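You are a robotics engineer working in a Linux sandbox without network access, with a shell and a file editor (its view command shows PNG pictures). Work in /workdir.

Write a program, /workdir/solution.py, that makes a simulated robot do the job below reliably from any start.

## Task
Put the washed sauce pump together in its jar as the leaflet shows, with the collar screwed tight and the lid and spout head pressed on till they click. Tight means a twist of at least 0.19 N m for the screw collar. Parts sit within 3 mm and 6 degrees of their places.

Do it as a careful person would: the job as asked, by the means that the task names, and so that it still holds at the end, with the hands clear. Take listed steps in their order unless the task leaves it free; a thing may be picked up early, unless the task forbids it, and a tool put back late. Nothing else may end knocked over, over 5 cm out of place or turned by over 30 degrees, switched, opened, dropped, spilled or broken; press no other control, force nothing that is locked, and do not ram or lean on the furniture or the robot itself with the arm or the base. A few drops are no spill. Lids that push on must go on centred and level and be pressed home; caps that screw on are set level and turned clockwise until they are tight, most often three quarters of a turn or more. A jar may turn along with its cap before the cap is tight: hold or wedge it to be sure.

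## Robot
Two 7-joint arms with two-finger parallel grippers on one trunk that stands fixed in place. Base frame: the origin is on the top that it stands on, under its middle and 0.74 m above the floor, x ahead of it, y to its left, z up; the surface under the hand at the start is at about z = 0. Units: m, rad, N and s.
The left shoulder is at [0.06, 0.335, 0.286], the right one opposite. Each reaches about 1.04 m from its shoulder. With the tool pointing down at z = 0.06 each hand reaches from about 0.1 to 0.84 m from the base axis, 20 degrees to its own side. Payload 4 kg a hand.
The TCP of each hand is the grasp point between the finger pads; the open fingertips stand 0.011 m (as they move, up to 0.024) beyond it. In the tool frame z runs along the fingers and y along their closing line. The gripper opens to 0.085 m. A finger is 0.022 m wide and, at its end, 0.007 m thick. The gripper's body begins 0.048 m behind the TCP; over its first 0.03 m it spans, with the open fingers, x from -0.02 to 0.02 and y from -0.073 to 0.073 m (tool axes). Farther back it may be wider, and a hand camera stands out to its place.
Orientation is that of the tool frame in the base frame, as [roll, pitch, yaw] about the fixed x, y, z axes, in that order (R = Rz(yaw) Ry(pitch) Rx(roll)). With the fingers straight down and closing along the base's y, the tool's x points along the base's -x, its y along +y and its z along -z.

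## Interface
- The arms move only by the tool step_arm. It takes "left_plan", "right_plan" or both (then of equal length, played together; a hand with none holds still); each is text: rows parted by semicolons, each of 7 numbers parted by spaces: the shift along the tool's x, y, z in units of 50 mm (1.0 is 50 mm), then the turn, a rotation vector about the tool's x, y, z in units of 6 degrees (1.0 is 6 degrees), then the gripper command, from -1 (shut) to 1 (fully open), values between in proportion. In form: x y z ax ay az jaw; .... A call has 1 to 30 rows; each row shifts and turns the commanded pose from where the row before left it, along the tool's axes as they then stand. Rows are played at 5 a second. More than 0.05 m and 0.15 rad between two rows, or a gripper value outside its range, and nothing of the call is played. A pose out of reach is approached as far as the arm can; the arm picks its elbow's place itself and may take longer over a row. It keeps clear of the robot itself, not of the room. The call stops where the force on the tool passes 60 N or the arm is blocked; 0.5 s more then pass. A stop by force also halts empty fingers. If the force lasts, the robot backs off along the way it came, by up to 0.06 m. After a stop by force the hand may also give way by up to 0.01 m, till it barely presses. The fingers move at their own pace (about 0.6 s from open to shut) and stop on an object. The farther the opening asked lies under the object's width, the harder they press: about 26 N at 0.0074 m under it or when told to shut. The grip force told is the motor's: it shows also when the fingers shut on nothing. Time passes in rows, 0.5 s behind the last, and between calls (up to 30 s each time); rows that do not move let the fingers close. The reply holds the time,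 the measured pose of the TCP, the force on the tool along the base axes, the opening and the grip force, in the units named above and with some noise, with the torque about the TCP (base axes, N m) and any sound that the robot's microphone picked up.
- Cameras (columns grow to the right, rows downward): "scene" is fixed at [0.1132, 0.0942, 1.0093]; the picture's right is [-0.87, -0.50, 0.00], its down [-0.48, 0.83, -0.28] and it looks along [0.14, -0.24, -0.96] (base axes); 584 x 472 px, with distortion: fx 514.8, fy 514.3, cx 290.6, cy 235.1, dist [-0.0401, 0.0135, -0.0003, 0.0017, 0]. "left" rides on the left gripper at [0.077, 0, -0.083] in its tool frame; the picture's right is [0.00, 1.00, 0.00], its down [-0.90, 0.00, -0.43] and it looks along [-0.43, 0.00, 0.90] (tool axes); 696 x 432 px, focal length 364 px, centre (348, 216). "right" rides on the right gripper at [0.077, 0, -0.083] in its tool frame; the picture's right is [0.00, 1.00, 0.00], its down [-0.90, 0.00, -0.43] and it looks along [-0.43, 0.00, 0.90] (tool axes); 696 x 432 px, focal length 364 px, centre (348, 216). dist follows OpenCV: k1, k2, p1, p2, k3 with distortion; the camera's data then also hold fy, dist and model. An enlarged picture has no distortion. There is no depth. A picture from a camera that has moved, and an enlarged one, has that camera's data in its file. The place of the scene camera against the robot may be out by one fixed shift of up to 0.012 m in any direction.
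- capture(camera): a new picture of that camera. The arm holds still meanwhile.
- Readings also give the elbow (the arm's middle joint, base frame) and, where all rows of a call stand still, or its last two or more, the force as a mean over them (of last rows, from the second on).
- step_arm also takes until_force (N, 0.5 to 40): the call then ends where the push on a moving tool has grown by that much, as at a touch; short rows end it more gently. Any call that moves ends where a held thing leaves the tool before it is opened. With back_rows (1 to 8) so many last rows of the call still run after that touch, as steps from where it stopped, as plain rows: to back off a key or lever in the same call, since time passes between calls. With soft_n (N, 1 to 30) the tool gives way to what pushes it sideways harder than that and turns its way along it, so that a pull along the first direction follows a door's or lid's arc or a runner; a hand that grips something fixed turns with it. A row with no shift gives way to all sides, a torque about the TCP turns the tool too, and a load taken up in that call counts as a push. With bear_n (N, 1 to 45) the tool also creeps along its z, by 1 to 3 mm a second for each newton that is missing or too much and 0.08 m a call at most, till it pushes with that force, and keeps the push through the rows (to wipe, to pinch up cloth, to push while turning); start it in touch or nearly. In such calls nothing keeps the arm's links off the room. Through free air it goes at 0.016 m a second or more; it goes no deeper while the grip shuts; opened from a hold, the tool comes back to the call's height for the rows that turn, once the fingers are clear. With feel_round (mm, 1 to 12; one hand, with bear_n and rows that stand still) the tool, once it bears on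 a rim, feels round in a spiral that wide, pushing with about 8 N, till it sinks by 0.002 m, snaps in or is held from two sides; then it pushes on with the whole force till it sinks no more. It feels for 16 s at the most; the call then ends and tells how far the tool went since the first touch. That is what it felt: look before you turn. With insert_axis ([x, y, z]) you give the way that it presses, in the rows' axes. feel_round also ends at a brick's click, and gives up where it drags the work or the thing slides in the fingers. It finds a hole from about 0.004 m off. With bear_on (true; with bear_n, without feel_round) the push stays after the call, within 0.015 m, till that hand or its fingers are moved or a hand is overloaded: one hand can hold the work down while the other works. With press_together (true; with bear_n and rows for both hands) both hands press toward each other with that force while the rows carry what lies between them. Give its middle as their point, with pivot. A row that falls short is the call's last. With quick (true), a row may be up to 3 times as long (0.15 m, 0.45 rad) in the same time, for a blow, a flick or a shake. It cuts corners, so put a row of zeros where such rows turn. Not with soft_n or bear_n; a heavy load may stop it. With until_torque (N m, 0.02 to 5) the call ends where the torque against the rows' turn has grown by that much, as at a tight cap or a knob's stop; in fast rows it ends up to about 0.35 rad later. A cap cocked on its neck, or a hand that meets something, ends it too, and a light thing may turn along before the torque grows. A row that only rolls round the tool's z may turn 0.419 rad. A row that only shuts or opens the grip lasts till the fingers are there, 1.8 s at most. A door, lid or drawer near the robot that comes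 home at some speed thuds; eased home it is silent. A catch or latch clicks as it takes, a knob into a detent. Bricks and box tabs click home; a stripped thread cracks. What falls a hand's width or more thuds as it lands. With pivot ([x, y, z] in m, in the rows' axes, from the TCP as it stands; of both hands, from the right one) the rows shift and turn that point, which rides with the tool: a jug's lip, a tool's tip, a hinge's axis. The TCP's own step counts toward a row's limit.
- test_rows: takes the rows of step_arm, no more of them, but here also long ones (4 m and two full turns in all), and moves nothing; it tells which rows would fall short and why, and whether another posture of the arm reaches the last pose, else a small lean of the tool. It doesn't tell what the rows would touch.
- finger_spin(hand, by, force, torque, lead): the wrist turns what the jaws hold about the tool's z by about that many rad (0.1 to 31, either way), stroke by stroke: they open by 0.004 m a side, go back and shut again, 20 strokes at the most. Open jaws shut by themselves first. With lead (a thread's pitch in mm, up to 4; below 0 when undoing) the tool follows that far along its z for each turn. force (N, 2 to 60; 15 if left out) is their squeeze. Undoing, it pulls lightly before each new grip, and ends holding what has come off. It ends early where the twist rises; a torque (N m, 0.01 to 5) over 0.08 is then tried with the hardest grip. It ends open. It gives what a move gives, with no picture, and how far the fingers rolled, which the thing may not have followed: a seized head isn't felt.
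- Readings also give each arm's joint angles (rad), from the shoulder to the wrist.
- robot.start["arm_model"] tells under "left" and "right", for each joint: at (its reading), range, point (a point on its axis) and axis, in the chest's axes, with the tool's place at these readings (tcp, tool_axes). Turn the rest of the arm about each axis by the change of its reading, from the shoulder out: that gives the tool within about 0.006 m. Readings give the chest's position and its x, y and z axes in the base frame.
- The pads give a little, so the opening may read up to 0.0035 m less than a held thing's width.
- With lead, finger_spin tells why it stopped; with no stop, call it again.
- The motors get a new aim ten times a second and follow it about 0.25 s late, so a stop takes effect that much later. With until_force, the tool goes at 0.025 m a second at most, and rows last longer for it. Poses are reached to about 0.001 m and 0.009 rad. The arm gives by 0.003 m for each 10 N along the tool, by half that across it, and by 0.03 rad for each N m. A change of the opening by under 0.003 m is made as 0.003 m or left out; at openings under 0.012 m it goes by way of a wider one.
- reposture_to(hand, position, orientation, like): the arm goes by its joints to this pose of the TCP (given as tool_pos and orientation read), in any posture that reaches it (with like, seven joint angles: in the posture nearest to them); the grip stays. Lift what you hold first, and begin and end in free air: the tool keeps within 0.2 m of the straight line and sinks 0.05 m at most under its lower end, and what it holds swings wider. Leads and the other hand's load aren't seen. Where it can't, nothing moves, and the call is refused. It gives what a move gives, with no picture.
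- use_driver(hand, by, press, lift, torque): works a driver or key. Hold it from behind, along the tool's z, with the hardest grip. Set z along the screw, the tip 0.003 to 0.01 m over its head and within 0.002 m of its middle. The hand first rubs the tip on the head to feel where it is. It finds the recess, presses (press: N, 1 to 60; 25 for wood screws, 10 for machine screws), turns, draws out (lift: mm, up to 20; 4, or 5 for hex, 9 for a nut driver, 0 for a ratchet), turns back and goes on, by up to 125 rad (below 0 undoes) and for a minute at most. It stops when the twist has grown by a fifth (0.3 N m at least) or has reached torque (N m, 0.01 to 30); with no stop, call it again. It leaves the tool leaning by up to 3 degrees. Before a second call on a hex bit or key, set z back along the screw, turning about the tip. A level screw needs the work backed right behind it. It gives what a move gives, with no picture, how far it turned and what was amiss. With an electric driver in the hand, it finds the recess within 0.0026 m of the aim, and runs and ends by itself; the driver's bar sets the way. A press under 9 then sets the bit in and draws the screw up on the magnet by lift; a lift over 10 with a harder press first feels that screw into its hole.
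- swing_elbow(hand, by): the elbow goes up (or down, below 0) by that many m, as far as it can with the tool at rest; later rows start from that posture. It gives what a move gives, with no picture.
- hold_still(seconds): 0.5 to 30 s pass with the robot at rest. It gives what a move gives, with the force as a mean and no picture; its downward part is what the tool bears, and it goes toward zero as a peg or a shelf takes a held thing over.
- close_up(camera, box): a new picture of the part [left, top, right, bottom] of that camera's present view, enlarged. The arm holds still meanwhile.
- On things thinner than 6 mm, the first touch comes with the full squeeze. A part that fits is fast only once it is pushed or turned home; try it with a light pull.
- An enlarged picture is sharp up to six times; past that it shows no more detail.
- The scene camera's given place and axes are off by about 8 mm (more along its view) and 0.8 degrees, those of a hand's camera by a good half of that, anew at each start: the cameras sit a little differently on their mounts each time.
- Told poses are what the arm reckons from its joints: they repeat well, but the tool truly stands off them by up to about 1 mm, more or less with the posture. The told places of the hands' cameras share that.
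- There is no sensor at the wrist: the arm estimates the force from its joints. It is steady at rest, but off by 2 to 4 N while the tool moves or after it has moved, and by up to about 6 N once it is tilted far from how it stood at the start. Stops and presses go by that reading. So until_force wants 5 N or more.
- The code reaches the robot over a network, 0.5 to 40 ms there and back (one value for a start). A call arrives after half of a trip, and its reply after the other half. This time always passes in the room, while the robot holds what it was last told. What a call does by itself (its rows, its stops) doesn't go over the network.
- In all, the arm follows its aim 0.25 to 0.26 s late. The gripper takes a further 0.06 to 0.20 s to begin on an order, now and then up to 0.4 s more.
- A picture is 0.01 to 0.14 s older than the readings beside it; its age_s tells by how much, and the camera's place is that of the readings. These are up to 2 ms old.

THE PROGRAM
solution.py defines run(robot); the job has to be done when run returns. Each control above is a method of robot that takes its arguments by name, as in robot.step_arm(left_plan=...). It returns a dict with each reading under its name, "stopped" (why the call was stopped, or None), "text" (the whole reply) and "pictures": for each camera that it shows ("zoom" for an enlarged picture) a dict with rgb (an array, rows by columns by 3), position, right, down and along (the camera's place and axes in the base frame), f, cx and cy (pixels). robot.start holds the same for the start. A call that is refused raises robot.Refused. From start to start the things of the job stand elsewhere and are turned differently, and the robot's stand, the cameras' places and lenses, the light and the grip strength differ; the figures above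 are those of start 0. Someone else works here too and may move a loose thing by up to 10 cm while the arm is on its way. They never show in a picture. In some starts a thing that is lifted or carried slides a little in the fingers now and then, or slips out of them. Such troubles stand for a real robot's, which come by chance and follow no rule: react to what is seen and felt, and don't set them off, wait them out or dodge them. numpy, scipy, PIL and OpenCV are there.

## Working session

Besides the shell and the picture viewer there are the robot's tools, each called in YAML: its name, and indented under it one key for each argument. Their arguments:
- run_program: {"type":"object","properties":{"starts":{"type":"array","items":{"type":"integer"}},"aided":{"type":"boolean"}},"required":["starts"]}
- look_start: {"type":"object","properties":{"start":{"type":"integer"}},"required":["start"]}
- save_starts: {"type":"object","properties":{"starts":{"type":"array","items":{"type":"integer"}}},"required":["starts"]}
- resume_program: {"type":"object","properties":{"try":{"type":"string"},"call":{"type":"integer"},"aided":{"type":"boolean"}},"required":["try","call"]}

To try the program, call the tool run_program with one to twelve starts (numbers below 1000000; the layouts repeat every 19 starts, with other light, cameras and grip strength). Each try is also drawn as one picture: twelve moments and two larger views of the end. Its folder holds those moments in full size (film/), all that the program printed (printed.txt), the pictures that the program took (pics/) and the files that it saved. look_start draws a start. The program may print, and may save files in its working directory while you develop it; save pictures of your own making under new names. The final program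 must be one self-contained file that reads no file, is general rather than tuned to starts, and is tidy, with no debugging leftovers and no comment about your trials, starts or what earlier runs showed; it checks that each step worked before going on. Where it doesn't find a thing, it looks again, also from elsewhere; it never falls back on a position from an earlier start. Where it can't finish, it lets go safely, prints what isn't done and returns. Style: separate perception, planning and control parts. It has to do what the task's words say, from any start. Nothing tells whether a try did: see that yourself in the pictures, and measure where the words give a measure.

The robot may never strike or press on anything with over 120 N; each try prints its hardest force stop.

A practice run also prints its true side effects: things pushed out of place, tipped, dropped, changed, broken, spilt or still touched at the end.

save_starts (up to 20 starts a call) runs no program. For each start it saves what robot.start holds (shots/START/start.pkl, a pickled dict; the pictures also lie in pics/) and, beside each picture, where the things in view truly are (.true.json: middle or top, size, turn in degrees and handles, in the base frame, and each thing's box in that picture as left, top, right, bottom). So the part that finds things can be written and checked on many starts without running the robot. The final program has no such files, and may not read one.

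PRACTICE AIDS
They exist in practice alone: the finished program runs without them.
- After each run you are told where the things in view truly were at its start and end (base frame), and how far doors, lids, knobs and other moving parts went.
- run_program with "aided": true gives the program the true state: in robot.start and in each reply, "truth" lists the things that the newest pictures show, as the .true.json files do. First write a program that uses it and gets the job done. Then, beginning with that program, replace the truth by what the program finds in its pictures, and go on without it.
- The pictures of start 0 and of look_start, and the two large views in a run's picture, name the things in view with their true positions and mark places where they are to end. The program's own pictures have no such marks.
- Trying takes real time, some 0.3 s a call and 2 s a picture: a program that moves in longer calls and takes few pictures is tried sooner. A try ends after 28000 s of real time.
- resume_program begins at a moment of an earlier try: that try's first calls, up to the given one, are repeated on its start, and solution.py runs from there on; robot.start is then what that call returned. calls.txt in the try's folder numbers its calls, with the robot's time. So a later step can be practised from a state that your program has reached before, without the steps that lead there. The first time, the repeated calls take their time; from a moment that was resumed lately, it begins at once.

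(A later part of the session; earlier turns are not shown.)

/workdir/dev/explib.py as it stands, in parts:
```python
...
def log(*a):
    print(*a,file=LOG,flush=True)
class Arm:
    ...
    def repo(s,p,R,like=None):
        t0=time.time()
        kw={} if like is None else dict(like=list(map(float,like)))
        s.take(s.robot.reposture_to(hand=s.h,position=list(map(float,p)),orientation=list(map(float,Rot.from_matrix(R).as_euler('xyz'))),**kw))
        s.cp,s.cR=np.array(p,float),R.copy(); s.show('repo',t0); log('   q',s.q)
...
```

```bash
mkdir -p /workdir/src; cd /workdir; cat > src/00_head.py <<'EOF'
"""Puts the sauce pump together in its jar, in the order of the leaflet.

The file has five parts: geometry, the shapes of the things, perception, planning and control.
The job itself comes last. Units are m, rad and N, and poses are 4 x 4 matrices in the base frame.
"""
from dataclasses import dataclass, field
from functools import cached_property

import cv2
import numpy as np
from scipy.optimize import least_squares
from scipy.spatial.transform import Rotation

MM = 0.001


class Trouble(Exception):
    """A step did not work out; the message says why."""

EOF
cat > src/10_geometry.py <<'EOF'

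# ======================================================================================
# Geometry
# ======================================================================================

def make_pose(position=(0, 0, 0), rotation=None):
    pose = np.eye(4)
    pose[:3, 3] = position
    if rotation is not None:
        pose[:3, :3] = rotation
    return pose


def turn(rotvec):
    return Rotation.from_rotvec(rotvec).as_matrix()


def rotvec_of(rotation):
    return Rotation.from_matrix(rotation).as_rotvec()


def upright(x, y, z=0.0, yaw=0.0):
    return make_pose((x, y, z), turn([0, 0, yaw]))


def inverse(pose):
    return make_pose(-pose[:3, :3].T @ pose[:3, 3], pose[:3, :3].T)


def transform(pose, points):
    return np.asarray(points) @ pose[:3, :3].T + pose[:3, 3]


def shifted(pose, shift):
    return make_pose(pose[:3, 3] + shift, pose[:3, :3])


def raised(pose, height):
    return shifted(pose, np.array([0, 0, height]))


def displaced(pose, step, frame):
    """The pose after a shift (step[:3]) and a turn (step[3:]) in the given frame."""
    return frame @ make_pose(step[:3], turn(step[3:])) @ inverse(frame) @ pose


def blend(start, end, share):
    rotation = start[:3, :3] @ turn(share * rotvec_of(start[:3, :3].T @ end[:3, :3]))
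    return make_pose((1 - share) * start[:3, 3] + share * end[:3, 3], rotation)


def distance(a, b):
    return float(np.linalg.norm(a[:3, 3] - b[:3, 3]))


def ground_distance(a, b):
    return float(np.linalg.norm(a[:2, 3] - b[:2, 3]))


def angle_between(a, b):
    return float(np.linalg.norm(rotvec_of(a[:3, :3].T @ b[:3, :3])))


def yaw_of(pose):
    return float(np.arctan2(pose[1, 0], pose[0, 0]))


def tilt_of(pose):
    return float(np.arccos(np.clip(pose[2, 2], -1, 1)))


def wrap(angle, period=2 * np.pi):
    return (angle + period / 2) % period - period / 2


def unit(vectors):
    return vectors / np.maximum(np.linalg.norm(vectors, axis=-1, keepdims=True), 1e-12)


def heading(yaw):
    return np.array([np.cos(yaw), np.sin(yaw), 0.0])


def tool_pose(position, yaw, pitch=0.0):
    """Fingers down, the hand's camera looking towards yaw; pitch swings the fingers that way too."""
    return make_pose(position, turn([0, 0, yaw]) @ turn([0, -pitch, 0]) @ np.diag([-1.0, 1.0, -1.0]))

EOF
cat > src/20_shapes.py <<'EOF'

# ======================================================================================
# Shapes: what the things and the hands look like
# ======================================================================================

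class Turned:
    """A solid swept round its z axis from a closed profile of (radius, height) in mm.

    With a core, the profile runs round a square of that half width, which gives a rounded square.
    The profile's corners are the edges that a camera sees, but for those listed as blank.
    """
    CELL = 0.1 * MM

    def __init__(self, profile, core=0.0, frame=None, blank=()):
        self.profile = np.array(profile, float) * MM
        self.core = core * MM
        self.frame = np.eye(4) if frame is None else frame
        self.corners = [c for i, c in enumerate(self.profile) if c[0] > 0 and i not in blank]
        self.floor = self.profile[:, 1].min() - 2 * self.CELL
        cells = np.rint((self.profile - [0, self.floor]) / self.CELL).astype(np.int32)
        self.section = np.zeros(cells.max(axis=0)[::-1] + 3, np.uint8)
        cv2.fillPoly(self.section, [cells], 1)
        self.section = cv2.erode(self.section, np.ones((3, 3), np.uint8))

    def contains(self, points):
        local = transform(inverse(self.frame), points)
        radius = np.linalg.norm(np.maximum(np.abs(local[..., :2]) - self.core, 0), axis=-1)
        rows = np.clip((local[..., 2] - self.floor) / self.CELL + 0.5, 0, self.section.shape[0] - 1)
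        columns = np.minimum(radius / self.CELL + 0.5, self.section.shape[1] - 1)
        return self.section[rows.astype(int), columns.astype(int)] > 0

    def loop(self, radius, height, spacing):
        """Points and tangents all round the solid at one point of its profile."""
        count = 4 * max(2, int(np.ceil(radius * np.pi / 2 / spacing)))
        angles = (np.arange(count) + 0.5) * 2 * np.pi / count
        outward = np.stack([np.cos(angles), np.sin(angles)], axis=1)
        points = radius * outward + self.core * np.sign(outward)
        if self.core:
            run = np.linspace(-self.core, self.core, int(2 * self.core / spacing) + 2)[1:-1, None]
            for side in np.array([[1, 0], [0, 1], [-1, 0], [0, -1]]):
                points = np.vstack([points, side * (self.core + radius) + run * side[::-1]])
                outward = np.vstack([outward, np.tile(side, (len(run), 1))])
        tangents = np.stack([-outward[:, 1], outward[:, 0], np.zeros(len(points))], axis=1)
        return np.column_stack([points, np.full(len(points), height)]), tangents

    def sides(self, eye, spacing):
        """The straight outlines of the round walls, as seen from the eye."""
        lines = []
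        for (r0, z0), (r1, z1) in zip(self.profile, self.profile[1:]):
            if not self.core and r0 == r1 > 0 and z1 - z0 > 2 * spacing and np.hypot(*eye[:2]) > 1.2 * r0:
                heights = np.arange(z0 + spacing / 2, z1, spacing)
                for sign in (-1, 1):
                    angle = np.arctan2(eye[1], eye[0]) + sign * np.arccos(r0 / np.hypot(*eye[:2]))
                    points = r0 * heading(angle) + np.outer(heights, [0, 0, 1])
                    lines.append((points, np.tile([0.0, 0.0, 1.0], (len(points), 1))))
        return lines

    def edges(self, eye, spacing):
        lines = [self.loop(r, z, spacing) for r, z in self.corners]
        lines += self.sides(transform(inverse(self.frame), eye), spacing)
        return [(transform(self.frame, p), t @ self.frame[:3, :3].T) for p, t in lines]

    def surface(self, spacing):
        loops = []
        for a, b in zip(self.profile, np.roll(self.profile, -1, axis=0)):
            for radius, height in np.linspace(a, b, int(np.linalg.norm(b - a) / spacing) + 1, endpoint=False):
                if radius > 0:
                    loops.append(self.loop(radius, height, spacing)[0])
        return transform(self.frame, np.vstack(loops))


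class Sphere(Turned):
    """A ball that rests on z = 0."""

    def __init__(self, radius):
        angles = np.linspace(0, np.pi, 25)
        super().__init__(radius * np.stack([np.sin(angles), 1 - np.cos(angles)], axis=1))
        self.radius = radius * MM

    def edges(self, eye, spacing):
        centre = np.array([0, 0, self.radius])
        sight = eye - centre
        sine = self.radius / np.linalg.norm(sight)
        first = unit(np.cross(sight, np.eye(3)[np.argmin(np.abs(sight))]))
        frame = make_pose(centre, np.column_stack([first, np.cross(unit(sight), first), unit(sight)]))
        points, tangents = self.loop(self.radius * np.sqrt(1 - sine ** 2), self.radius * sine, spacing)
        return [(transform(frame, points), tangents @ frame[:3, :3].T)]


class Box:
    """A box between two corners."""

    def __init__(self, low, high):
        self.low, self.high = np.minimum(low, high), np.maximum(low, high)

    def contains(self, points):
        return np.all((points > self.low) & (points < self.high), axis=-1)

    def gap(self, points):
        return np.linalg.norm(np.maximum(np.maximum(self.low - points, points - self.high), 0), axis=-1)


class Shape:
    """One or more solids in a common frame."""
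    RAY_STEPS = np.cumsum(np.minimum(0.3 * MM * 1.15 ** np.arange(70), 2.5 * MM))

    def __init__(self, *solids):
        self.solids = solids

    def contains(self, points):
        return np.any([solid.contains(points) for solid in self.solids], axis=0)

    def hides(self, points, eye):
        """Which points lie behind this shape, as seen from the eye."""
        rays = points[:, None] + unit(eye - points)[:, None] * self.RAY_STEPS[:, None]
        return self.contains(rays).any(axis=1)

    def edges(self, eye, spacing):
        """Points and tangents of the edges that the eye sees."""
        lines = [line for solid in self.solids for line in solid.edges(eye, spacing)]
        points, tangents = (np.vstack(part) for part in zip(*lines))
        seen = ~self.hides(points, eye)
        return points[seen], tangents[seen]

    @cached_property
    def surface(self):
        points = np.vstack([solid.surface(4 * MM) for solid in self.solids])
        return points[np.unique(np.rint(points / (3 * MM)), axis=0, return_index=True)[1]]

EOF
cat > src/25_parts.py <<'EOF'

SHAPES = dict(
    jar=Shape(Turned([(0, 0), (13, 0), (13, 7), (12, 8), (0, 8)], core=64),
              Turned([(5, 8), (9, 8), (9, 100), (5, 100)], core=51)),
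    lid=Shape(Turned([(0, 8), (9, 8), (10, 9), (10, 13), (9, 14), (0, 14)], core=51),
              Turned([(17, 14), (21.5, 14), (21.5, 34), (19, 34), (17, 32)])),
    barrel=Shape(Turned([(0, 0), (13.3, 0), (16.2, 3), (16.2, 112), (20.5, 112), (20.5, 122), (15.5, 122), (13, 119.5), (13, 10), (0, 10)])),
    ball=Shape(Sphere(9)),
    plunger=Shape(Turned([(0, 0), (10.5, 0), (12.5, 2), (12.5, 16), (6, 16), (6, 94.5), (4.5, 96), (0, 96)])),
    bush=Shape(Turned([(9, 0), (11.3, 0), (12.3, 1), (12.3, 8), (20, 8), (20, 17), (6.5, 17), (6.5, 2.5)])),
    collar=Shape(Turned([(23, 0), (28, 0), (28, 35), (27, 36), (10, 36), (10, 32), (23, 32)])),
    ring=Shape(Turned([(8.6, 0), (13.5, 0), (13.5, 16), (8.6, 16), (6.6, 14), (6.6, 2)])),
    spout=Shape(Turned([(8.6, 0), (19, 0), (19, 30), (17, 32), (0, 32), (0, 20), (6, 20), (6, 2.5)]),
                Turned([(0, 15), (5, 15), (5, 75), (0, 75)], frame=make_pose((0, 0, 0.023), turn([np.pi / 2, 0, 0])), blank=(1, 2))),
    spring=Shape(Turned([(9.6, 0), (12, 0), (12, 58), (9.6, 58)])),
)

EOF
cat > src/30_edges.py <<'EOF'

# ======================================================================================
# Perception
# ======================================================================================

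class View:
    """A picture and the place of its camera, put right by the camera's calibration."""

    def __init__(self, picture, correction=None):
        self.rgb = np.asarray(picture["rgb"], np.float32)
        self.told = make_pose(picture["position"], np.column_stack([picture[k] for k in ("right", "down", "along")]))
        self.told[:3, :3] = Rotation.from_matrix(self.told[:3, :3]).as_matrix()
        self.pose = self.told if correction is None else self.told @ correction
        self.focal = picture["f"]
        self.centre = np.array([picture["cx"], picture["cy"]]) - 0.5
        self.size = np.array(self.rgb.shape[1::-1])
        self.screens = []

    @property
    def eye(self):
        return self.pose[:3, 3]

    def pixels(self, local):
        return local[..., :2] / np.maximum(local[..., 2:], 1e-3) * self.focal + self.centre

    def project(self, points):
        return self.pixels(transform(inverse(self.pose), points))

    def on_plane(self, pixels, height=0.0):
        """Where the rays through these pixels meet a level plane."""
        slopes = (np.asarray(pixels, float) - self.centre) / self.focal
        rays = np.concatenate([slopes, np.ones_like(slopes[..., :1])], axis=-1) @ self.pose[:3, :3].T
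        return self.eye + rays * (height - self.eye[2]) / np.minimum(rays[..., 2:], -1e-3)

    def shows(self, points, border=3):
        """Which points lie in the picture and behind none of its screens, a list of (shape, pose)."""
        pixels = self.project(points)
        seen = np.all((pixels > border) & (pixels < self.size - 1 - border), axis=-1)
        for shape, pose in self.screens:
            to_shape = inverse(pose)
            seen[seen] = ~shape.hides(transform(to_shape, points[seen]), transform(to_shape, self.eye))
        return seen

    def pixel_size(self, point):
        return np.linalg.norm(point - self.eye) / self.focal

    @cached_property
    def tensor(self):
        """Products (xx, xy, yy) of the picture's gradients, in units of its grain."""
        image = cv2.GaussianBlur(np.log(self.rgb + 25), (0, 0), 0.9)
        gx, gy = (cv2.Scharr(image, cv2.CV_32F, *order) / 32 for order in ((1, 0), (0, 1)))
        tensor = np.dstack([(gx * gx).sum(axis=2), (gx * gy).sum(axis=2), (gy * gy).sum(axis=2)])
        grain = np.median(tensor[..., 0] + tensor[..., 2])
        return tensor / np.float32(np.clip(grain, 0.003 ** 2, 0.012 ** 2))

    def directions(self, blur):
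        """A map of the edges' directions, as doubled angles, spread over blur pixels."""
        xx, xy, yy = np.moveaxis(self.tensor, 2, 0)
        doubled = np.dstack([xx - yy, 2 * xy]) / (xx + yy + EDGE_LEVEL ** 2)[..., None]
        return cv2.GaussianBlur(doubled, (0, 0), blur)


EDGE_LEVEL = 4.0        # an edge of this many grains counts half


def sample(image, pixels):
    pixels = pixels.astype(np.float32)
    return cv2.remap(image, pixels[..., 0], pixels[..., 1], cv2.INTER_LINEAR)


def visible_edges(shape, pose, view, spacing):
    """The shape's edges that the view shows: points in its own frame and normals in the picture."""
    points, tangents = shape.edges(transform(inverse(pose), view.eye), spacing)
    seen = view.shows(transform(pose, points))
    points, tangents = points[seen], tangents[seen]
    along = unit(view.project(transform(pose, points + 1e-4 * tangents)) - view.project(transform(pose, points)))
    return points, along[:, ::-1] * [1, -1]


@dataclass
class Matches:
    """Edge points of a shape and the edges of a picture that lie next to them."""
    view: View
    points: np.ndarray
    normals: np.ndarray
    pixels: np.ndarray
    weights: np.ndarray

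    def misses(self, camera_from_shape):
        """How far each point is from its edge, in m at the point."""
        local = transform(camera_from_shape, self.points)
        return ((self.view.pixels(local) - self.pixels) * self.normals).sum(axis=1) * local[:, 2] / self.view.focal


def match_edges(shape, pose, view, reach, spacing=1.2 * MM):
    """Looks across each visible edge point, reach metres either way, for the picture's nearest clear edge."""
    points, normals = visible_edges(shape, pose, view, spacing)
    if len(points) == 0:
        return Matches(view, points, normals, normals, np.zeros(0))
    span = max(reach / view.pixel_size(pose[:3, 3]), 1.5)
    offsets = np.arange(-np.ceil(span) - 1, np.ceil(span) + 2)
    start = view.project(transform(pose, points))
    xx, xy, yy = np.moveaxis(sample(view.tensor, start[:, None] + offsets[:, None] * normals[:, None]), 2, 0)
    nx, ny = normals[:, :1], normals[:, 1:]
    energy = np.maximum(xx * nx * nx + 2 * xy * nx * ny + yy * ny * ny, 0)
    strength = np.sqrt(energy)
    before, middle, after = strength[:, :-2], strength[:, 1:-1], strength[:, 2:]
    clear = (energy / (xx + yy + 1e-6)) ** 4 * energy / (energy + EDGE_LEVEL ** 2)
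    merit = clear[:, 1:-1] * ((middle > before) & (middle >= after))
    rows = np.arange(len(points))
    best = np.argmax(merit * np.exp(-0.5 * (offsets[1:-1] / (0.7 * span)) ** 2), axis=1)
    b, m, a = before[rows, best], middle[rows, best], after[rows, best]
    offset = offsets[1:-1][best] + np.clip(0.5 * (a - b) / np.maximum(2 * m - a - b, 1e-6), -0.5, 0.5)
    return Matches(view, points, normals, start + offset[:, None] * normals, merit[rows, best])


def robust(misses, weights, scale):
    """Residuals whose squares grow slowly beyond the scale, so that stray edges count for little."""
    return np.sign(misses) * np.sqrt(weights * np.log1p((misses / scale) ** 2))


@dataclass
class Fit:
    """Where a shape was found, and the share of its visible edges that the picture bears out."""
    pose: np.ndarray
    support: float
    count: int


def support_of(shape, pose, view):
    tolerance = max(0.4 * MM, 1.2 * view.pixel_size(pose[:3, 3]))
    found = match_edges(shape, pose, view, tolerance)
    close = np.abs(found.misses(inverse(view.pose) @ pose)) < tolerance
    return Fit(pose, float((found.weights * close).sum() / max(len(close), 10)), len(close))


def refine(shape, pose, view, frame, spread, reaches=(2 * MM, 1 * MM, 0.5 * MM, 0.3 * MM)):
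    """Moves the shape onto the picture's edges. Spread tells how free each shift and turn in the frame is."""
    spread, step, to_camera = np.asarray(spread, float), np.zeros(6), inverse(view.pose)
    for reach in reaches:
        found = match_edges(shape, displaced(pose, step * spread, frame), view, reach)
        if found.weights.sum() < 5:
            break
        weights = found.weights * 40 / found.weights.sum()

        def residuals(values):
            misses = found.misses(to_camera @ displaced(pose, values * spread, frame))
            return np.concatenate([robust(misses, weights, reach / 2), values])

        step = least_squares(residuals, step, max_nfev=8, diff_step=None, x_scale=1.0).x
    return support_of(shape, displaced(pose, step * spread, frame), view)


def search(shape, pose, view, shifts, blur):
    """Tries the shape at each of the shifts; returns the best score and its pose. Blur is in m."""
    pixel = view.pixel_size(pose[:3, 3])
    points, normals = visible_edges(shape, pose, view, 2.5 * MM)
    if len(points) < 10:
        return 0.0, pose
    blur = round(max(blur / pixel, 0.8), 1)
    doubled = np.stack([normals[:, 0] ** 2 - normals[:, 1] ** 2, 2 * normals[:, 0] * normals[:, 1]], axis=1)
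    pixels = view.project(transform(pose, points) + shifts[:, None])
    scores = (sample(view.directions(blur), pixels) * doubled).sum(axis=2).mean(axis=1)
    return float(scores.max()), shifted(pose, shifts[np.argmax(scores)])


def grid(first, second, reach, step):
    """Shifts along two directions, as far as reach."""
    run = np.arange(-np.ceil(reach / step), np.ceil(reach / step) + 1) * step
    a, b = (values.ravel() for values in np.meshgrid(run, run))
    near = np.hypot(a, b) <= reach + step
    return np.outer(a[near], first) + np.outer(b[near], second)

EOF
cat > dev/lib.py <<'EOF'
import glob,pickle,sys,time,json,os
_src=''.join(open(f).read() for f in sorted(glob.glob('/workdir/src/*.py')))
exec(compile(_src,'all','exec'))
np.set_printoptions(precision=4, suppress=True, linewidth=200)
NAMES={'sauce jar':'jar','pump barrel':'barrel','valve ball':'ball','pump spring':'spring','pump plunger':'plunger','guide bush':'bush','portion ring':'ring','jar lid':'lid','screw collar':'collar','spout head':'spout','ball rest':'rest','leaflet':'leaflet'}
def true_pose(t):
    n=NAMES[t['name']]; c=np.array(t['centre'],float); yaw=np.radians(t['yaw'])
    P=upright(c[0],c[1],0,yaw)
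    if n=='spout': P=P@upright(0,0.036)
    return P
def load(s,run='006'):
    T,recs=pickle.load(open(glob.glob(f'/workdir/runs/{run}_start{s}/recs.pkl')[0],'rb'))
    for r in recs: r['rgb']=cv2.imdecode(r['rgb'],1)
    return {NAMES[k]:true_pose(v) for k,v in T.items()},recs
def loadpic(f):
    p=json.load(open(f[:-4]+'.json')); p['rgb']=cv2.imread(f)[...,::-1].copy(); return p
def draw(view,items,scale=1,gain=1.0,spacing=1.2e-3):
    im=np.clip(view.rgb[...,::-1]*gain,0,255).astype(np.uint8).copy()
    if scale!=1: im=cv2.resize(im,None,fx=scale,fy=scale,interpolation=cv2.INTER_CUBIC)
    for shape,pose in items:
        m=match_edges(shape,pose,view,0.4e-3,spacing)
        if not len(m.points): continue
        px=(view.project(transform(pose,m.points))+0.5)*scale-0.5
        for p,w in zip(px,m.weights):
            cv2.circle(im,tuple(np.rint(p*16).astype(int)),12,(0,255,0) if w>0.4 else (255,0,255),-1,cv2.LINE_AA,4)
    return im
def tile(ims,cols):
    ims=list(ims); H=max(i.shape[0] for i in ims);W=max(i.shape[1] for i in ims)
    ims=[cv2.copyMakeBorder(i,0,H-i.shape[0],0,W-i.shape[1],0) for i in ims]
    while len(ims)%cols: ims.append(np.zeros_like(ims[0]))
    return np.vstack([np.hstack(ims[i:i+cols]) for i in range(0,len(ims),cols)])
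EOF
cat > dev/t1.py <<'EOF'
from lib import *
for s in (12,19,20):
    T,recs=load(s)
    for h in('left','right'):
        M=np.array([np.r_[(inverse(make_pose(r['tp'],r['tR']))@View(r).told)[:3,3]*1e3,rotvec_of((inverse(make_pose(r['tp'],r['tR']))@View(r).told)[:3,:3])*1e3] for r in recs if r['hand']==h])
        print(s,h,M.mean(0),M.std(0))
T,recs=load(12)
ims=[]
for r in [r for r in recs if r['kind']=='jar'][2:6:3]:
    v=View(r); S=SHAPES['jar']
    t=time.time()
    sc,P=search(S,T['jar'],v,grid([1,0,0],[0,1,0],0.015,0.001),0.001)
    f=refine(S,P,v,P,[.02,.02,.01,.02,.02,.1]); print(sc,f.support,f.count,f.pose[:3,3],time.time()-t)
    ims.append(draw(v,[(S,f.pose)],2)[:,200:-200])
cv2.imwrite('v/a.png',tile(ims,2))
EOF
cd /workdir && PYTHONPATH=dev python3 dev/t1.py
```

```text
Traceback (most recent call last):
  File "/workdir/dev/t1.py", line 1, in <module>
    from lib import *
  File "/workdir/dev/lib.py", line 3, in <module>
    exec(compile(_src,'all','exec'))
    ~~~~^^^^^^^^^^^^^^^^^^^^^^^^^^^^
  File "all", line 9, in <module>
    if n=='spout': P=P@upright(0,0.036)
    ^^^^^^
ModuleNotFoundError: No module named 'cv2'
```

View /workdir/v/a.png

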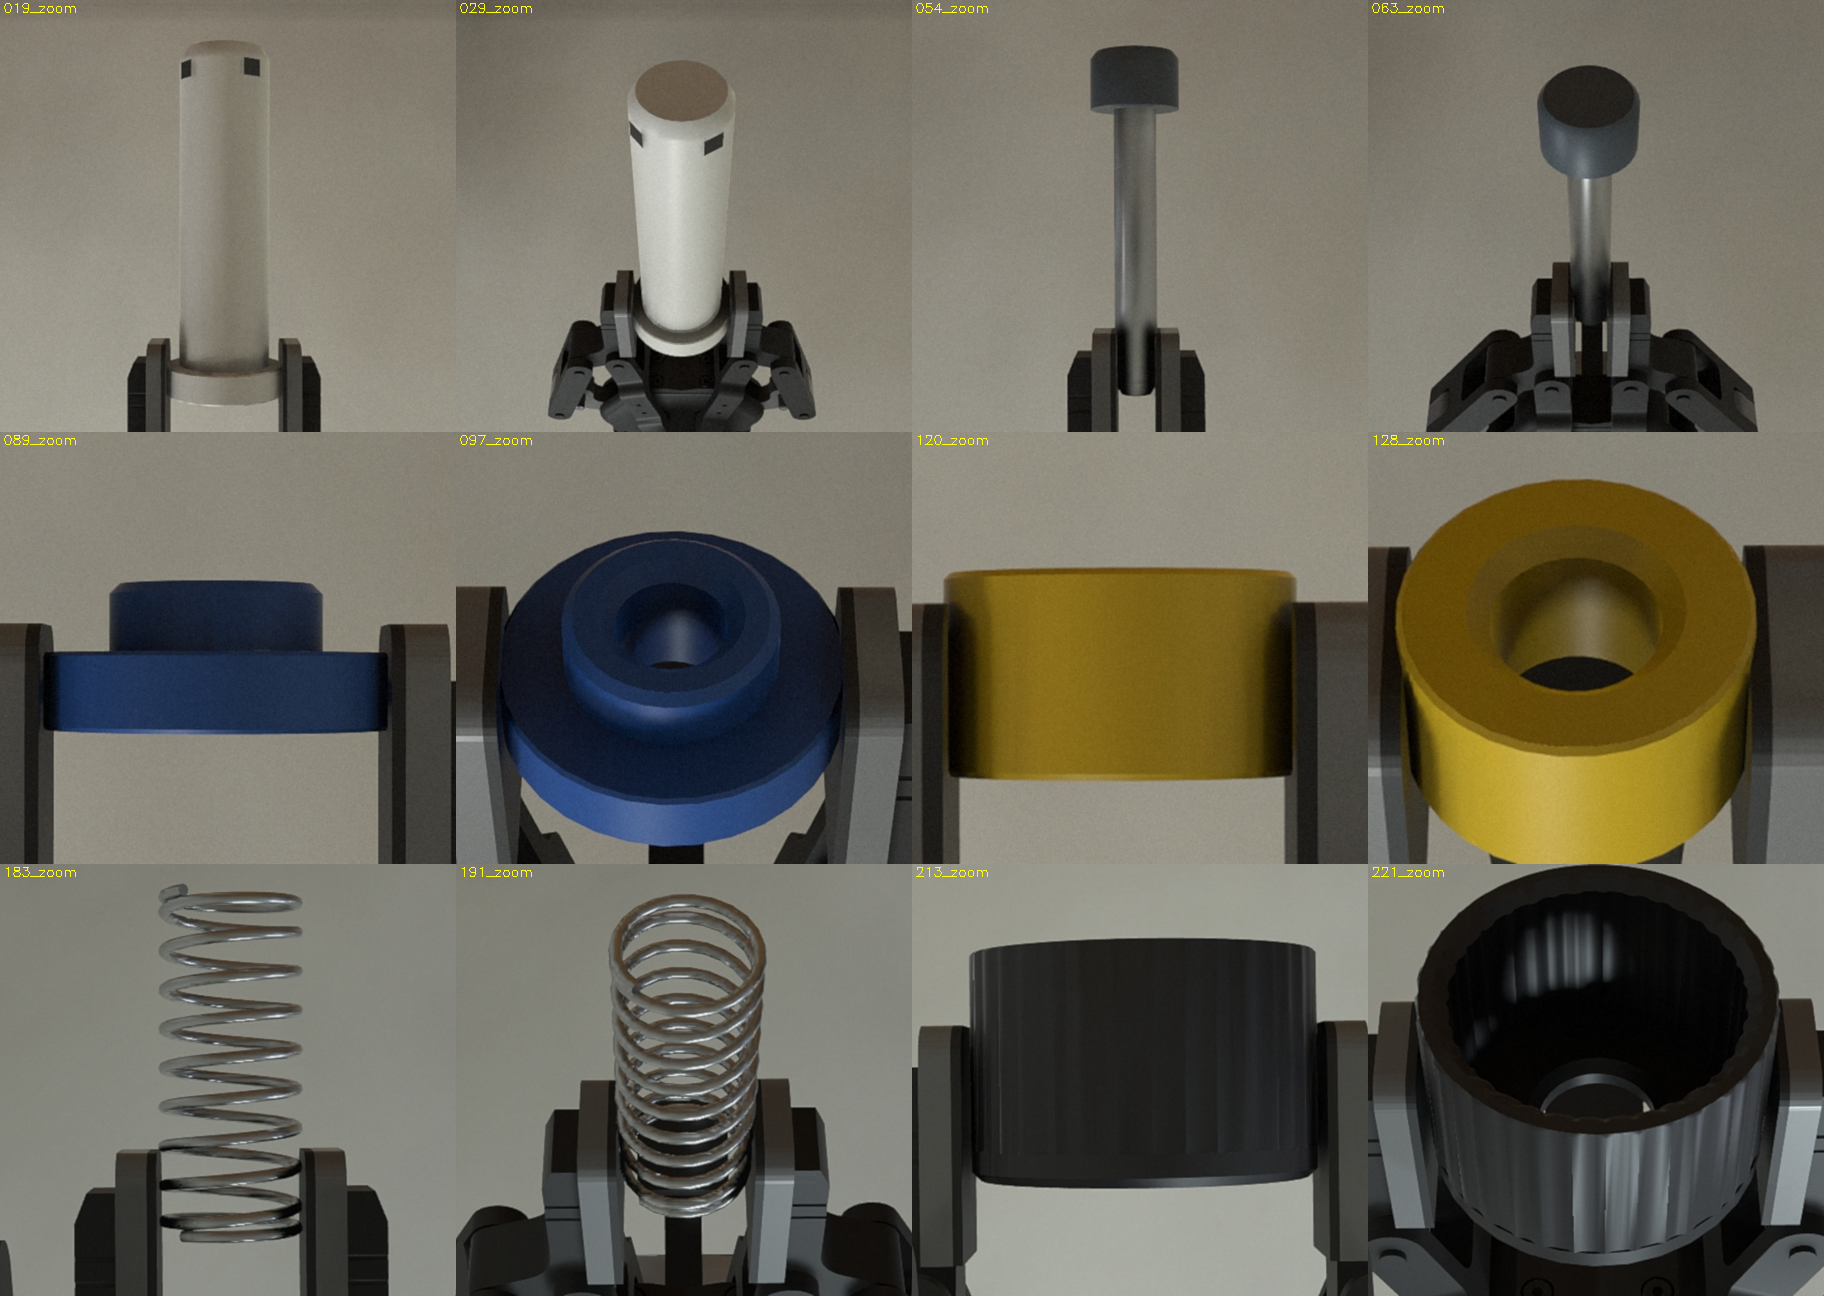

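```bash
cd /workdir && rm v/a.png; python3 dev/t1.py
```

```text
12 left [  77.0357   -0.1232  -82.9545 -348.894  -348.8585 1541.9391] [1.0654 0.8145 0.1393 0.5209 0.7707 0.4744]
12 right [  76.9368   -0.1194  -82.5943 -348.8461 -348.3781 1541.5201] [0.4933 0.715  0.1901 0.6748 1.0926 0.4603]
19 left [  76.7763   -0.0687  -82.8386 -348.893  -349.8012 1543.6829] [0.8486 1.2077 0.0911 1.1686 1.2839 0.6169]
19 right [  76.8333   -0.1309  -82.6262 -348.5503 -348.8867 1543.8   ] [0.7615 0.616  0.1506 1.5049 1.3065 0.9504]
20 left [  76.8601   -0.1272  -82.8978 -348.9208 -348.6933 1542.1641] [0.7942 0.7635 0.1137 0.7664 1.2253 0.6544]
20 right [  76.9018   -0.1171  -82.8379 -349.0803 -349.0853 1541.9904] [0.4383 0.6152 0.169  1.0188 1.1368 0.5978]
0.45576976482395404 0.4296661485796723 1628 [0.4616 0.0877 0.0005] 0.1948845386505127
0.5176583572366404 0.4404304360469352 1397 [ 0.4577  0.0837 -0.0007] 0.16019105911254883
```

View /workdir/v/a.png

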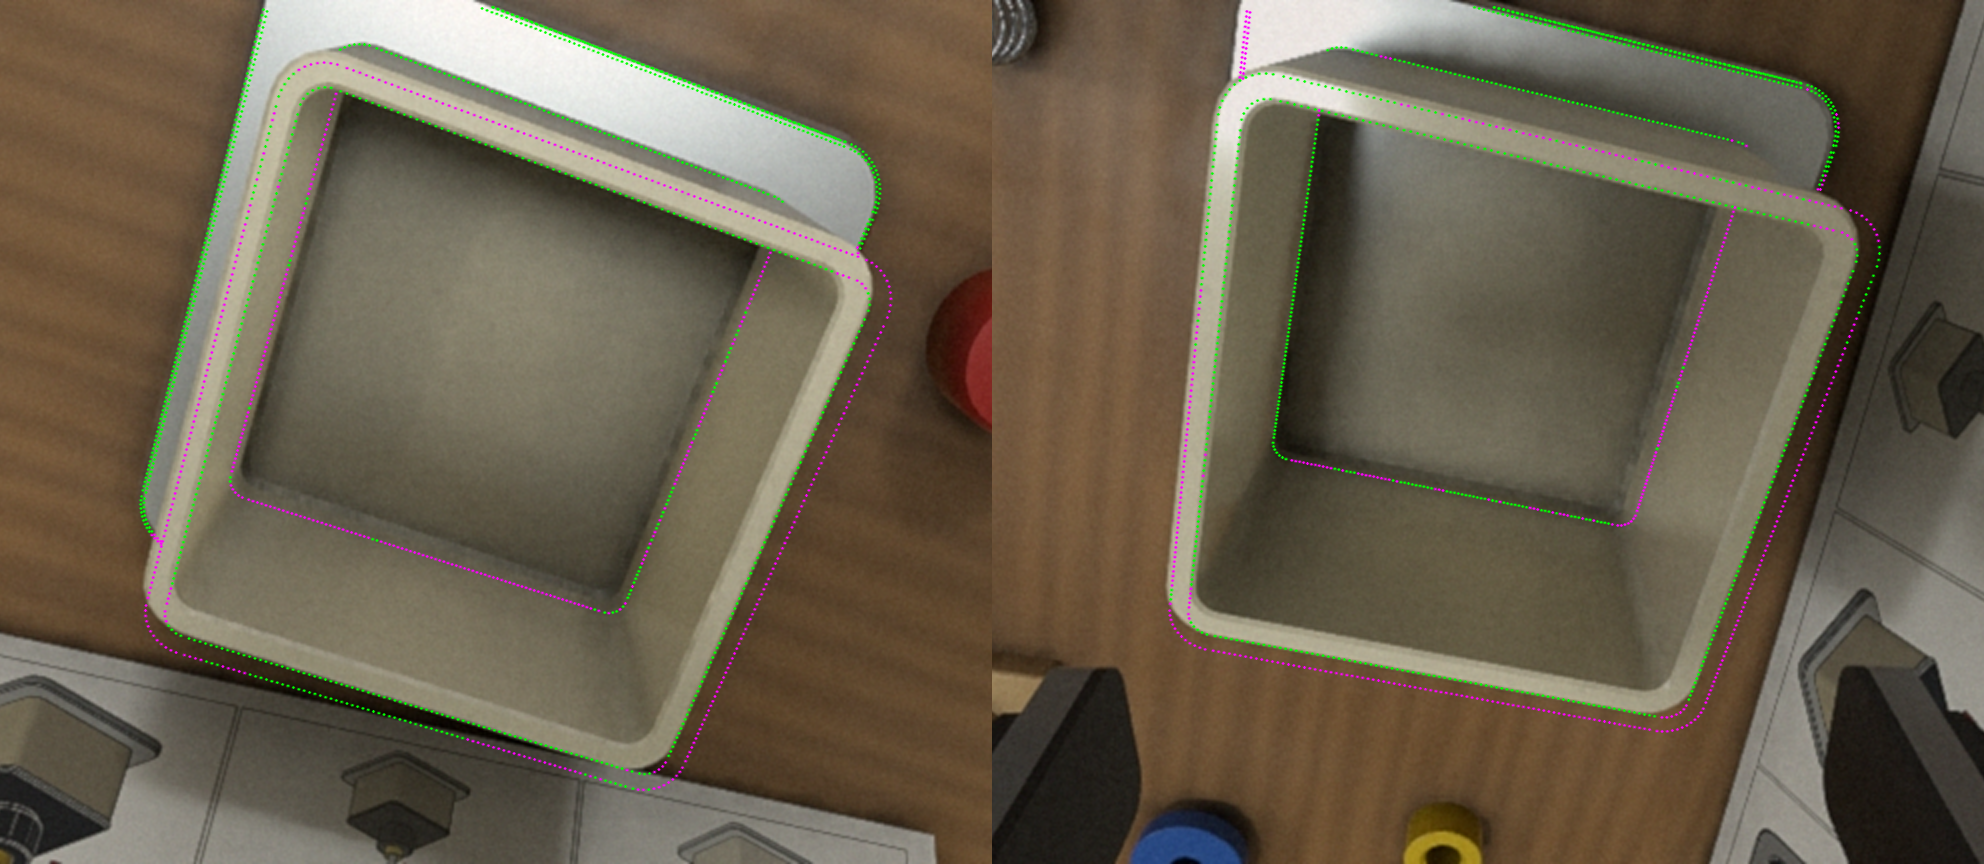

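```bash
cd /workdir && cat > dev/t2.py <<'EOF'
from lib import *
a=0.4458
MOUNT=make_pose([0.077,0,-0.083],np.column_stack([[0,1,0],[-np.cos(a),0,-np.sin(a)],[-np.sin(a),0,np.cos(a)]]))
for s in (12,19):
    T,recs=load(s)
    for r in recs[1:13 if s==19 else 25]:
        nom=make_pose(r['tp'],r['tR'])@MOUNT; v=View(r)
        print(r['hand'][0],r['kind'],r['tp'].round(2),np.round(yaw_of(nom),1),np.round((v.told-nom)[:3,3]*1e3,1),np.round(rotvec_of(v.told[:3,:3]@nom[:3,:3].T)*1e3,1))
EOF
python3 dev/t2.py
```

```text
l survey [0.33 0.42 0.38] 0.0 [-0.7  1.1  0. ] [0.3 1.1 0.4]
l survey [0.33 0.2  0.38] 0.0 [-0.5  0.8  0. ] [0.8 0.6 0.3]
l survey [0.33 0.   0.38] -0.0 [-0.6  1.1 -0.1] [0.4 1.1 0.8]
l survey [ 0.33 -0.    0.38] -1.6 [-0.6  1.2  0.3] [ 0.  -0.8  0.5]
l survey [ 0.33 -0.    0.38] -3.1 [-0.6  1.4  0. ] [-1.9  1.2  0.8]
l survey [0.34 0.25 0.38] -3.1 [-0.6  0.8 -0.2] [-0.8 -0.1  0.6]
l jar [0.46 0.09 0.3 ] 0.2 [-0.7  0.8 -0. ] [1.2 1.2 0.5]
l jar [0.46 0.09 0.3 ] -2.1 [-0.9  1.2  0.1] [-1.1 -1.   1.4]
l jar [0.46 0.09 0.3 ] 1.8 [-0.9  1.  -0.1] [-0.   0.9  0.6]
l jar [0.46 0.09 0.2 ] 1.8 [-0.9  1.2 -0.2] [-0.1  0.4  0.6]
l jar [0.46 0.09 0.2 ] -2.1 [-1.   1.3 -0.1] [-1.1  0.1 -0.6]
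l jar [0.46 0.09 0.2 ] 0.2 [-1.   1.1 -0.2] [1.1 0.3 0.5]
r survey [ 0.33 -0.42  0.38] -3.1 [ 0.6 -0.2 -0.2] [-1.9 -0.   1.5]
r survey [ 0.33 -0.2   0.38] -3.1 [ 0.8 -0.2 -0.4] [-2.2  0.9  0.1]
r survey [0.33 0.   0.38] 3.1 [ 0.9  0.1 -0.2] [-1.4  1.4  1.3]
r survey [0.33 0.   0.38] -1.6 [ 0.6 -0.1 -0.2] [ 0.1 -0.7  1.1]
r survey [ 0.33 -0.    0.38] 0.0 [ 0.7 -0.6 -0.6] [1.5 1.1 1.1]
r survey [ 0.34 -0.25  0.38] 0.0 [ 0.9 -0.4 -0.1] [1.  1.2 0.8]
r jar [0.46 0.09 0.3 ] 1.5 [ 0.8 -0.7 -0.7] [0.3 0.9 1.7]
r jar [0.46 0.09 0.3 ] -0.8 [ 0.8 -0.5 -0.5] [0.1 1.  0.2]
r jar [0.46 0.09 0.3 ] -3.1 [ 0.8 -0.2 -0.3] [-1.7  1.   1.4]
r jar [0.46 0.09 0.2 ] -3.1 [ 0.7 -0.4 -0.4] [-1.8  0.6  1.4]
r jar [0.46 0.09 0.2 ] -0.8 [ 0.7 -0.2 -0.5] [ 0.3 -0.   1.2]
r jar [0.46 0.09 0.2 ] 1.5 [ 1.  -0.4 -0.6] [-0.5  1.8  0.8]
l survey [0.33 0.42 0.38] -0.0 [-1.5 -0.7 -0.2] [-1.5  0.4 -0.7]
l survey [0.33 0.2  0.38] -0.0 [-1.1 -0.6  0. ] [-1.5  0.8 -0.8]
l survey [0.33 0.   0.38] 0.0 [-1.3 -0.6 -0.1] [-0.5  0.1 -1.8]
l survey [0.33 0.   0.38] -1.6 [-1.7 -0.5 -0.1] [-1.2 -1.5 -0.4]
l survey [ 0.33 -0.    0.38] -3.1 [-1.5 -0.4 -0.2] [-1.7 -0.5 -1.8]
l survey [0.34 0.25 0.38] -3.1 [-1.7 -0.4 -0.2] [-2.  -0.6 -2.1]
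l jar [ 0.41 -0.1   0.3 ] -0.2 [-1.1 -0.6 -0.2] [-0.9  0.7 -2.2]
l jar [ 0.41 -0.1   0.3 ] -2.5 [-1.4 -0.5 -0.3] [-1.6 -0.4 -1.7]
l jar [ 0.41 -0.1   0.3 ] 1.5 [-1.3 -0.6 -0.2] [-1.6  1.1 -0.9]
l jar [ 0.41 -0.1   0.2 ] 1.5 [-1.3 -0.5 -0.3] [-1.4  0.9 -1.4]
l jar [ 0.41 -0.1   0.2 ] -2.5 [-1.2 -0.7 -0.1] [-1.6 -1.  -1. ]
l jar [ 0.41 -0.1   0.2 ] -0.2 [-1.4 -0.6 -0.1] [-1.2 -0.4 -1.4]
```

```bash
cd /workdir && cat > dev/ba.py <<'EOF'
from lib import *
a=0.4458
MOUNT0=make_pose([0.077,0,-0.083],np.column_stack([[0,1,0],[-np.cos(a),0,-np.sin(a)],[-np.sin(a),0,np.cos(a)]]))
def calib(views,S,P0,reaches=(3e-3,2e-3,1e-3,.6e-3,.4e-3),verbose=False):
    """views with .told; returns correction, pose"""
    spread=np.array([.005,.005,.005,.008,.008,.008,.02,.02,.0005,.002,.002,.1])
    def un(x):
        x=x*spread
        return make_pose(x[:3],turn(x[3:6])),displaced(P0,x[6:],P0)
    ms=[]
    for v in views:
        v.pose=v.told
        sc,P=search(S,P0,v,grid([1,0,0],[0,1,0],0.015,0.001),0.001)
        f=refine(S,P,v,P,[.02,.02,.01,.01,.01,.1],(3e-3,2e-3,1e-3))
        ms.append(match_edges(S,f.pose,v,1e-3,2.5e-3))
    x=np.zeros(12)
    for k,reach in enumerate((10e-3,)+reaches):
        C,P=un(x)
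        if k:
            for v in views: v.pose=v.told@C
            ms=[match_edges(S,P,v,reach,2.5e-3) for v in views]
        def res(x):
            C,P=un(x)
            return np.concatenate([robust(m.misses(inverse(m.view.told@C)@P),m.weights*40/m.weights.sum(),reach/2) for m in ms]+[x])
        x=least_squares(res,x,max_nfev=10).x
    C,P=un(x)
    for v in views: v.pose=v.told@C
    return C,P,x*spread
def profile_map(items,core,rs,zs,shape=None):
    """items: (view,pose)."""
    acc=np.zeros((len(zs),len(rs)));cnt=np.zeros_like(acc)+1e-6
    ang=np.linspace(0,2*np.pi,96,endpoint=False)
    if core:
        o=np.repeat(np.array([[1,0],[0,1],[-1,0],[0,-1.]]),24,0); base=o*core+o[:,::-1]*np.tile(np.linspace(-core,core,24),4)[:,None]
    else: o=np.c_[np.cos(ang),np.sin(ang)]; base=o*0
    t=np.c_[-o[:,1],o[:,0],0*ang]
    for v,P in items:
        for i,z in enumerate(zs):
            pts=np.concatenate([base[None]+rs[:,None,None]*o[None],np.full((len(rs),96,1),z)],2)
            W=transform(P,pts); px=v.project(W); al=unit(v.project(transform(P,pts+1e-4*t))-px); n=al[...,::-1]*[1,-1]
            T=sample(v.tensor,px); e=np.maximum(T[...,0]*n[...,0]**2+2*T[...,1]*n[...,0]*n[...,1]+T[...,2]*n[...,1]**2,0)
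            ok=np.all((px>2)&(px<v.size-3),-1)
            acc[i]+=(np.log1p(e/4)*(e/(T[...,0]+T[...,2]+1e-6))**4*ok).sum(1);cnt[i]+=ok.sum(1)
    return acc/cnt
def show_map(M,rs,zs,off=0,k=5,prof=()):
    im=cv2.applyColorMap(np.clip((M/M.max())**1.3*255,0,255).astype(np.uint8),cv2.COLORMAP_INFERNO)
    im=cv2.resize(im,None,fx=k,fy=k,interpolation=cv2.INTER_CUBIC)[::-1].copy()
    X=lambda r:int(((r-rs[0])/(rs[1]-rs[0])+.5)*k); Y=lambda z:im.shape[0]-int(((z-zs[0])/(zs[1]-zs[0])+.5)*k)
    for r in range(int(np.ceil(rs[0]*1e3)),int(rs[-1]*1e3)+1):
        cv2.line(im,(X(r/1e3),0),(X(r/1e3),im.shape[0]),(90,90,90),1)
        if r%2==0: cv2.putText(im,str(r+off),(X(r/1e3)-8,12),0,.4,(255,255,255))
    for z in range(int(np.ceil(zs[0]*1e3)),int(zs[-1]*1e3)+1):
        cv2.line(im,(0,Y(z/1e3)),(im.shape[1],Y(z/1e3)),(90,90,90),1)
        if z%2==0: cv2.putText(im,str(z),(0,Y(z/1e3)+4),0,.4,(255,255,255))
    for p in prof: cv2.polylines(im,[np.array([[X(r),Y(z)] for r,z in p])],True,(255,255,0),1)
    return im
EOF
cat > dev/t3.py <<'EOF'
from ba import *
S=Shape(Turned([(0, 0), (13, 0), (13, 7), (12, 8), (0, 8)], core=64),Turned([(5, 8), (9, 8), (9, 100), (5, 100)], core=49,blank=(0,)))
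items=[]
for s in (12,19,20,21,22,23):
  T,recs=load(s)
  for mode in ('cam','tool'):
    out=[]
    for h in('left','right'):
        vs=[]
        for r in recs:
            if r['kind']=='jar' and r['hand']==h:
                v=View(r)
                if mode=='tool': v.told=make_pose(r['tp'],r['tR'])@MOUNT0
                vs.append(v)
        C,P,x=calib(vs,S,T['jar'])
        print(s,mode,h,np.round(x*1e3,1),np.round(np.mean([support_of(S,P,v).support for v in vs]),3))
        if mode=='cam': items+=[(v,P) for v in vs]
rs=np.arange(2,12,.2)*1e-3;zs=np.arange(94,104,.2)*1e-3
a=show_map(profile_map(items,.049,rs,zs),rs,zs,49,8)
zs=np.arange(2,14,.2)*1e-3
b=show_map(profile_map(items,.049,rs,zs),rs,zs,49,8)
rs=np.arange(7,17,.2)*1e-3;zs=np.arange(-2,14,.2)*1e-3
c=show_map(profile_map(items,.064,rs,zs),rs,zs,64,8)
cv2.imwrite('v/a.png',tile([a,b,c],3))
EOF
python3 dev/t3.py
```

```text
12 cam left [ 1.9  0.4 -0.8  8.2  0.2 -0.7 -0.   2.  -0.   1.8  1.5 -4.4] 0.484
12 cam right [-1.7  3.7  3.2  3.7  7.9  3.5  1.1 -0.6  0.  -1.1 -1.   1.6] 0.451
12 tool left [ 1.9  0.3 -0.8  8.8 -0.  -0.3  1.2  0.8 -0.   2.1 -0.4 -3.1] 0.45
12 tool right [-1.7  3.1  3.4  3.   8.2  3.8  0.3 -0.1  0.  -0.5  2.6 -0.6] 0.463
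19 cam left [-2.7  2.2  5.9  5.5 -0.4 -1.4  0.6 -0.4  0.  -0.9  0.1  3.3] 0.512
19 cam right [-0.4 -2.3  6.3 -9.3 -0.1 -1.   0.   1.   0.1 -3.7 -2.2 -5.1] 0.505
19 tool left [-2.1  1.3  6.1  2.9 -3.6 -0.6 -0.2  1.   0.   2.3 -1.5  3.7] 0.528
19 tool right [ 0.6  0.1  6.6 -2.3 -3.3 -2.9  0.1  0.4  0.1  0.2 -0.6 -4.8] 0.472
20 cam left [-6.1  0.6  3.   3.9 -1.7  4.3  0.7  2.1  0.   1.9 -1.9  0.8] 0.474
20 cam right [-0.   0.3  2.7  1.4 -2.5 -1.1  0.9 -1.   0.   1.3 -0.8  6.1] 0.449
20 tool left [-5.4  1.3  3.7  7.6 -2.7  0.6  0.2  0.8  0.   3.7 -2.5  3.7] 0.494
20 tool right [-0.2  0.6  2.8  3.  -1.9 -0.7  1.  -0.6  0.   2.  -2.8  3.4] 0.452
21 cam left [-0.9  0.4  3.1  0.2  6.1  1.6 -1.7 -2.2  0.  -0.7  2.7 10.3] 0.416
21 cam right [ 3.3 -3.2  0.9  7.2 -0.2 -2.8 -0.1  0.9  0.   0.2 -1.2  8.6] 0.439
21 tool left [-0.2  0.4  2.9 -1.3  6.4  4.1 -0.3 -0.3  0.1  0.7 -1.6  8.7] 0.338
21 tool right [ 3.4 -4.1  1.2  6.1 -1.5 -1.5 -0.1  0.2  0.   0.8 -2.1  7.5] 0.45
22 cam left [ 0.8 -0.4  2.2 -6.6 -0.8  0.3 -2.1  0.2  0.   0.6  1.   6.3] 0.328
22 cam right [-0.2  1.5  0.1  1.   2.2  0.3  0.7  2.4 -0.   5.3  0.4 13.9] 0.396
22 tool left [-1.6  1.8  3.   2.5  5.2  0.4 -0.4  1.6  0.   1.4 -1.9  9.5] 0.353
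22 tool right [ 2.3  1.7  0.3  4.3 -4.  -2.   0.7  1.1 -0.   4.4 -2.5 13.5] 0.396
23 cam left [ 0.6 -0.4 -8.  -2.  -6.5 -2.7  0.8  1.2 -0.1  1.4 -3.2 -1.9] 0.402
23 cam right [ 1.2 -0.1  5.5 -4.1 -0.9  4.   1.1  0.5  0.1 -3.5 -6.6 -8.6] 0.347
23 tool left [ 1.   3.2 -5.7  5.7 -7.  -3.3  0.4 -0.1 -0.1  1.9 -0.9 -2. ] 0.485
23 tool right [-0.5 -0.8  5.4 -4.7  3.1  3.1  1.9  0.9  0.1 -5.2 -1.1 -7.5] 0.35
```

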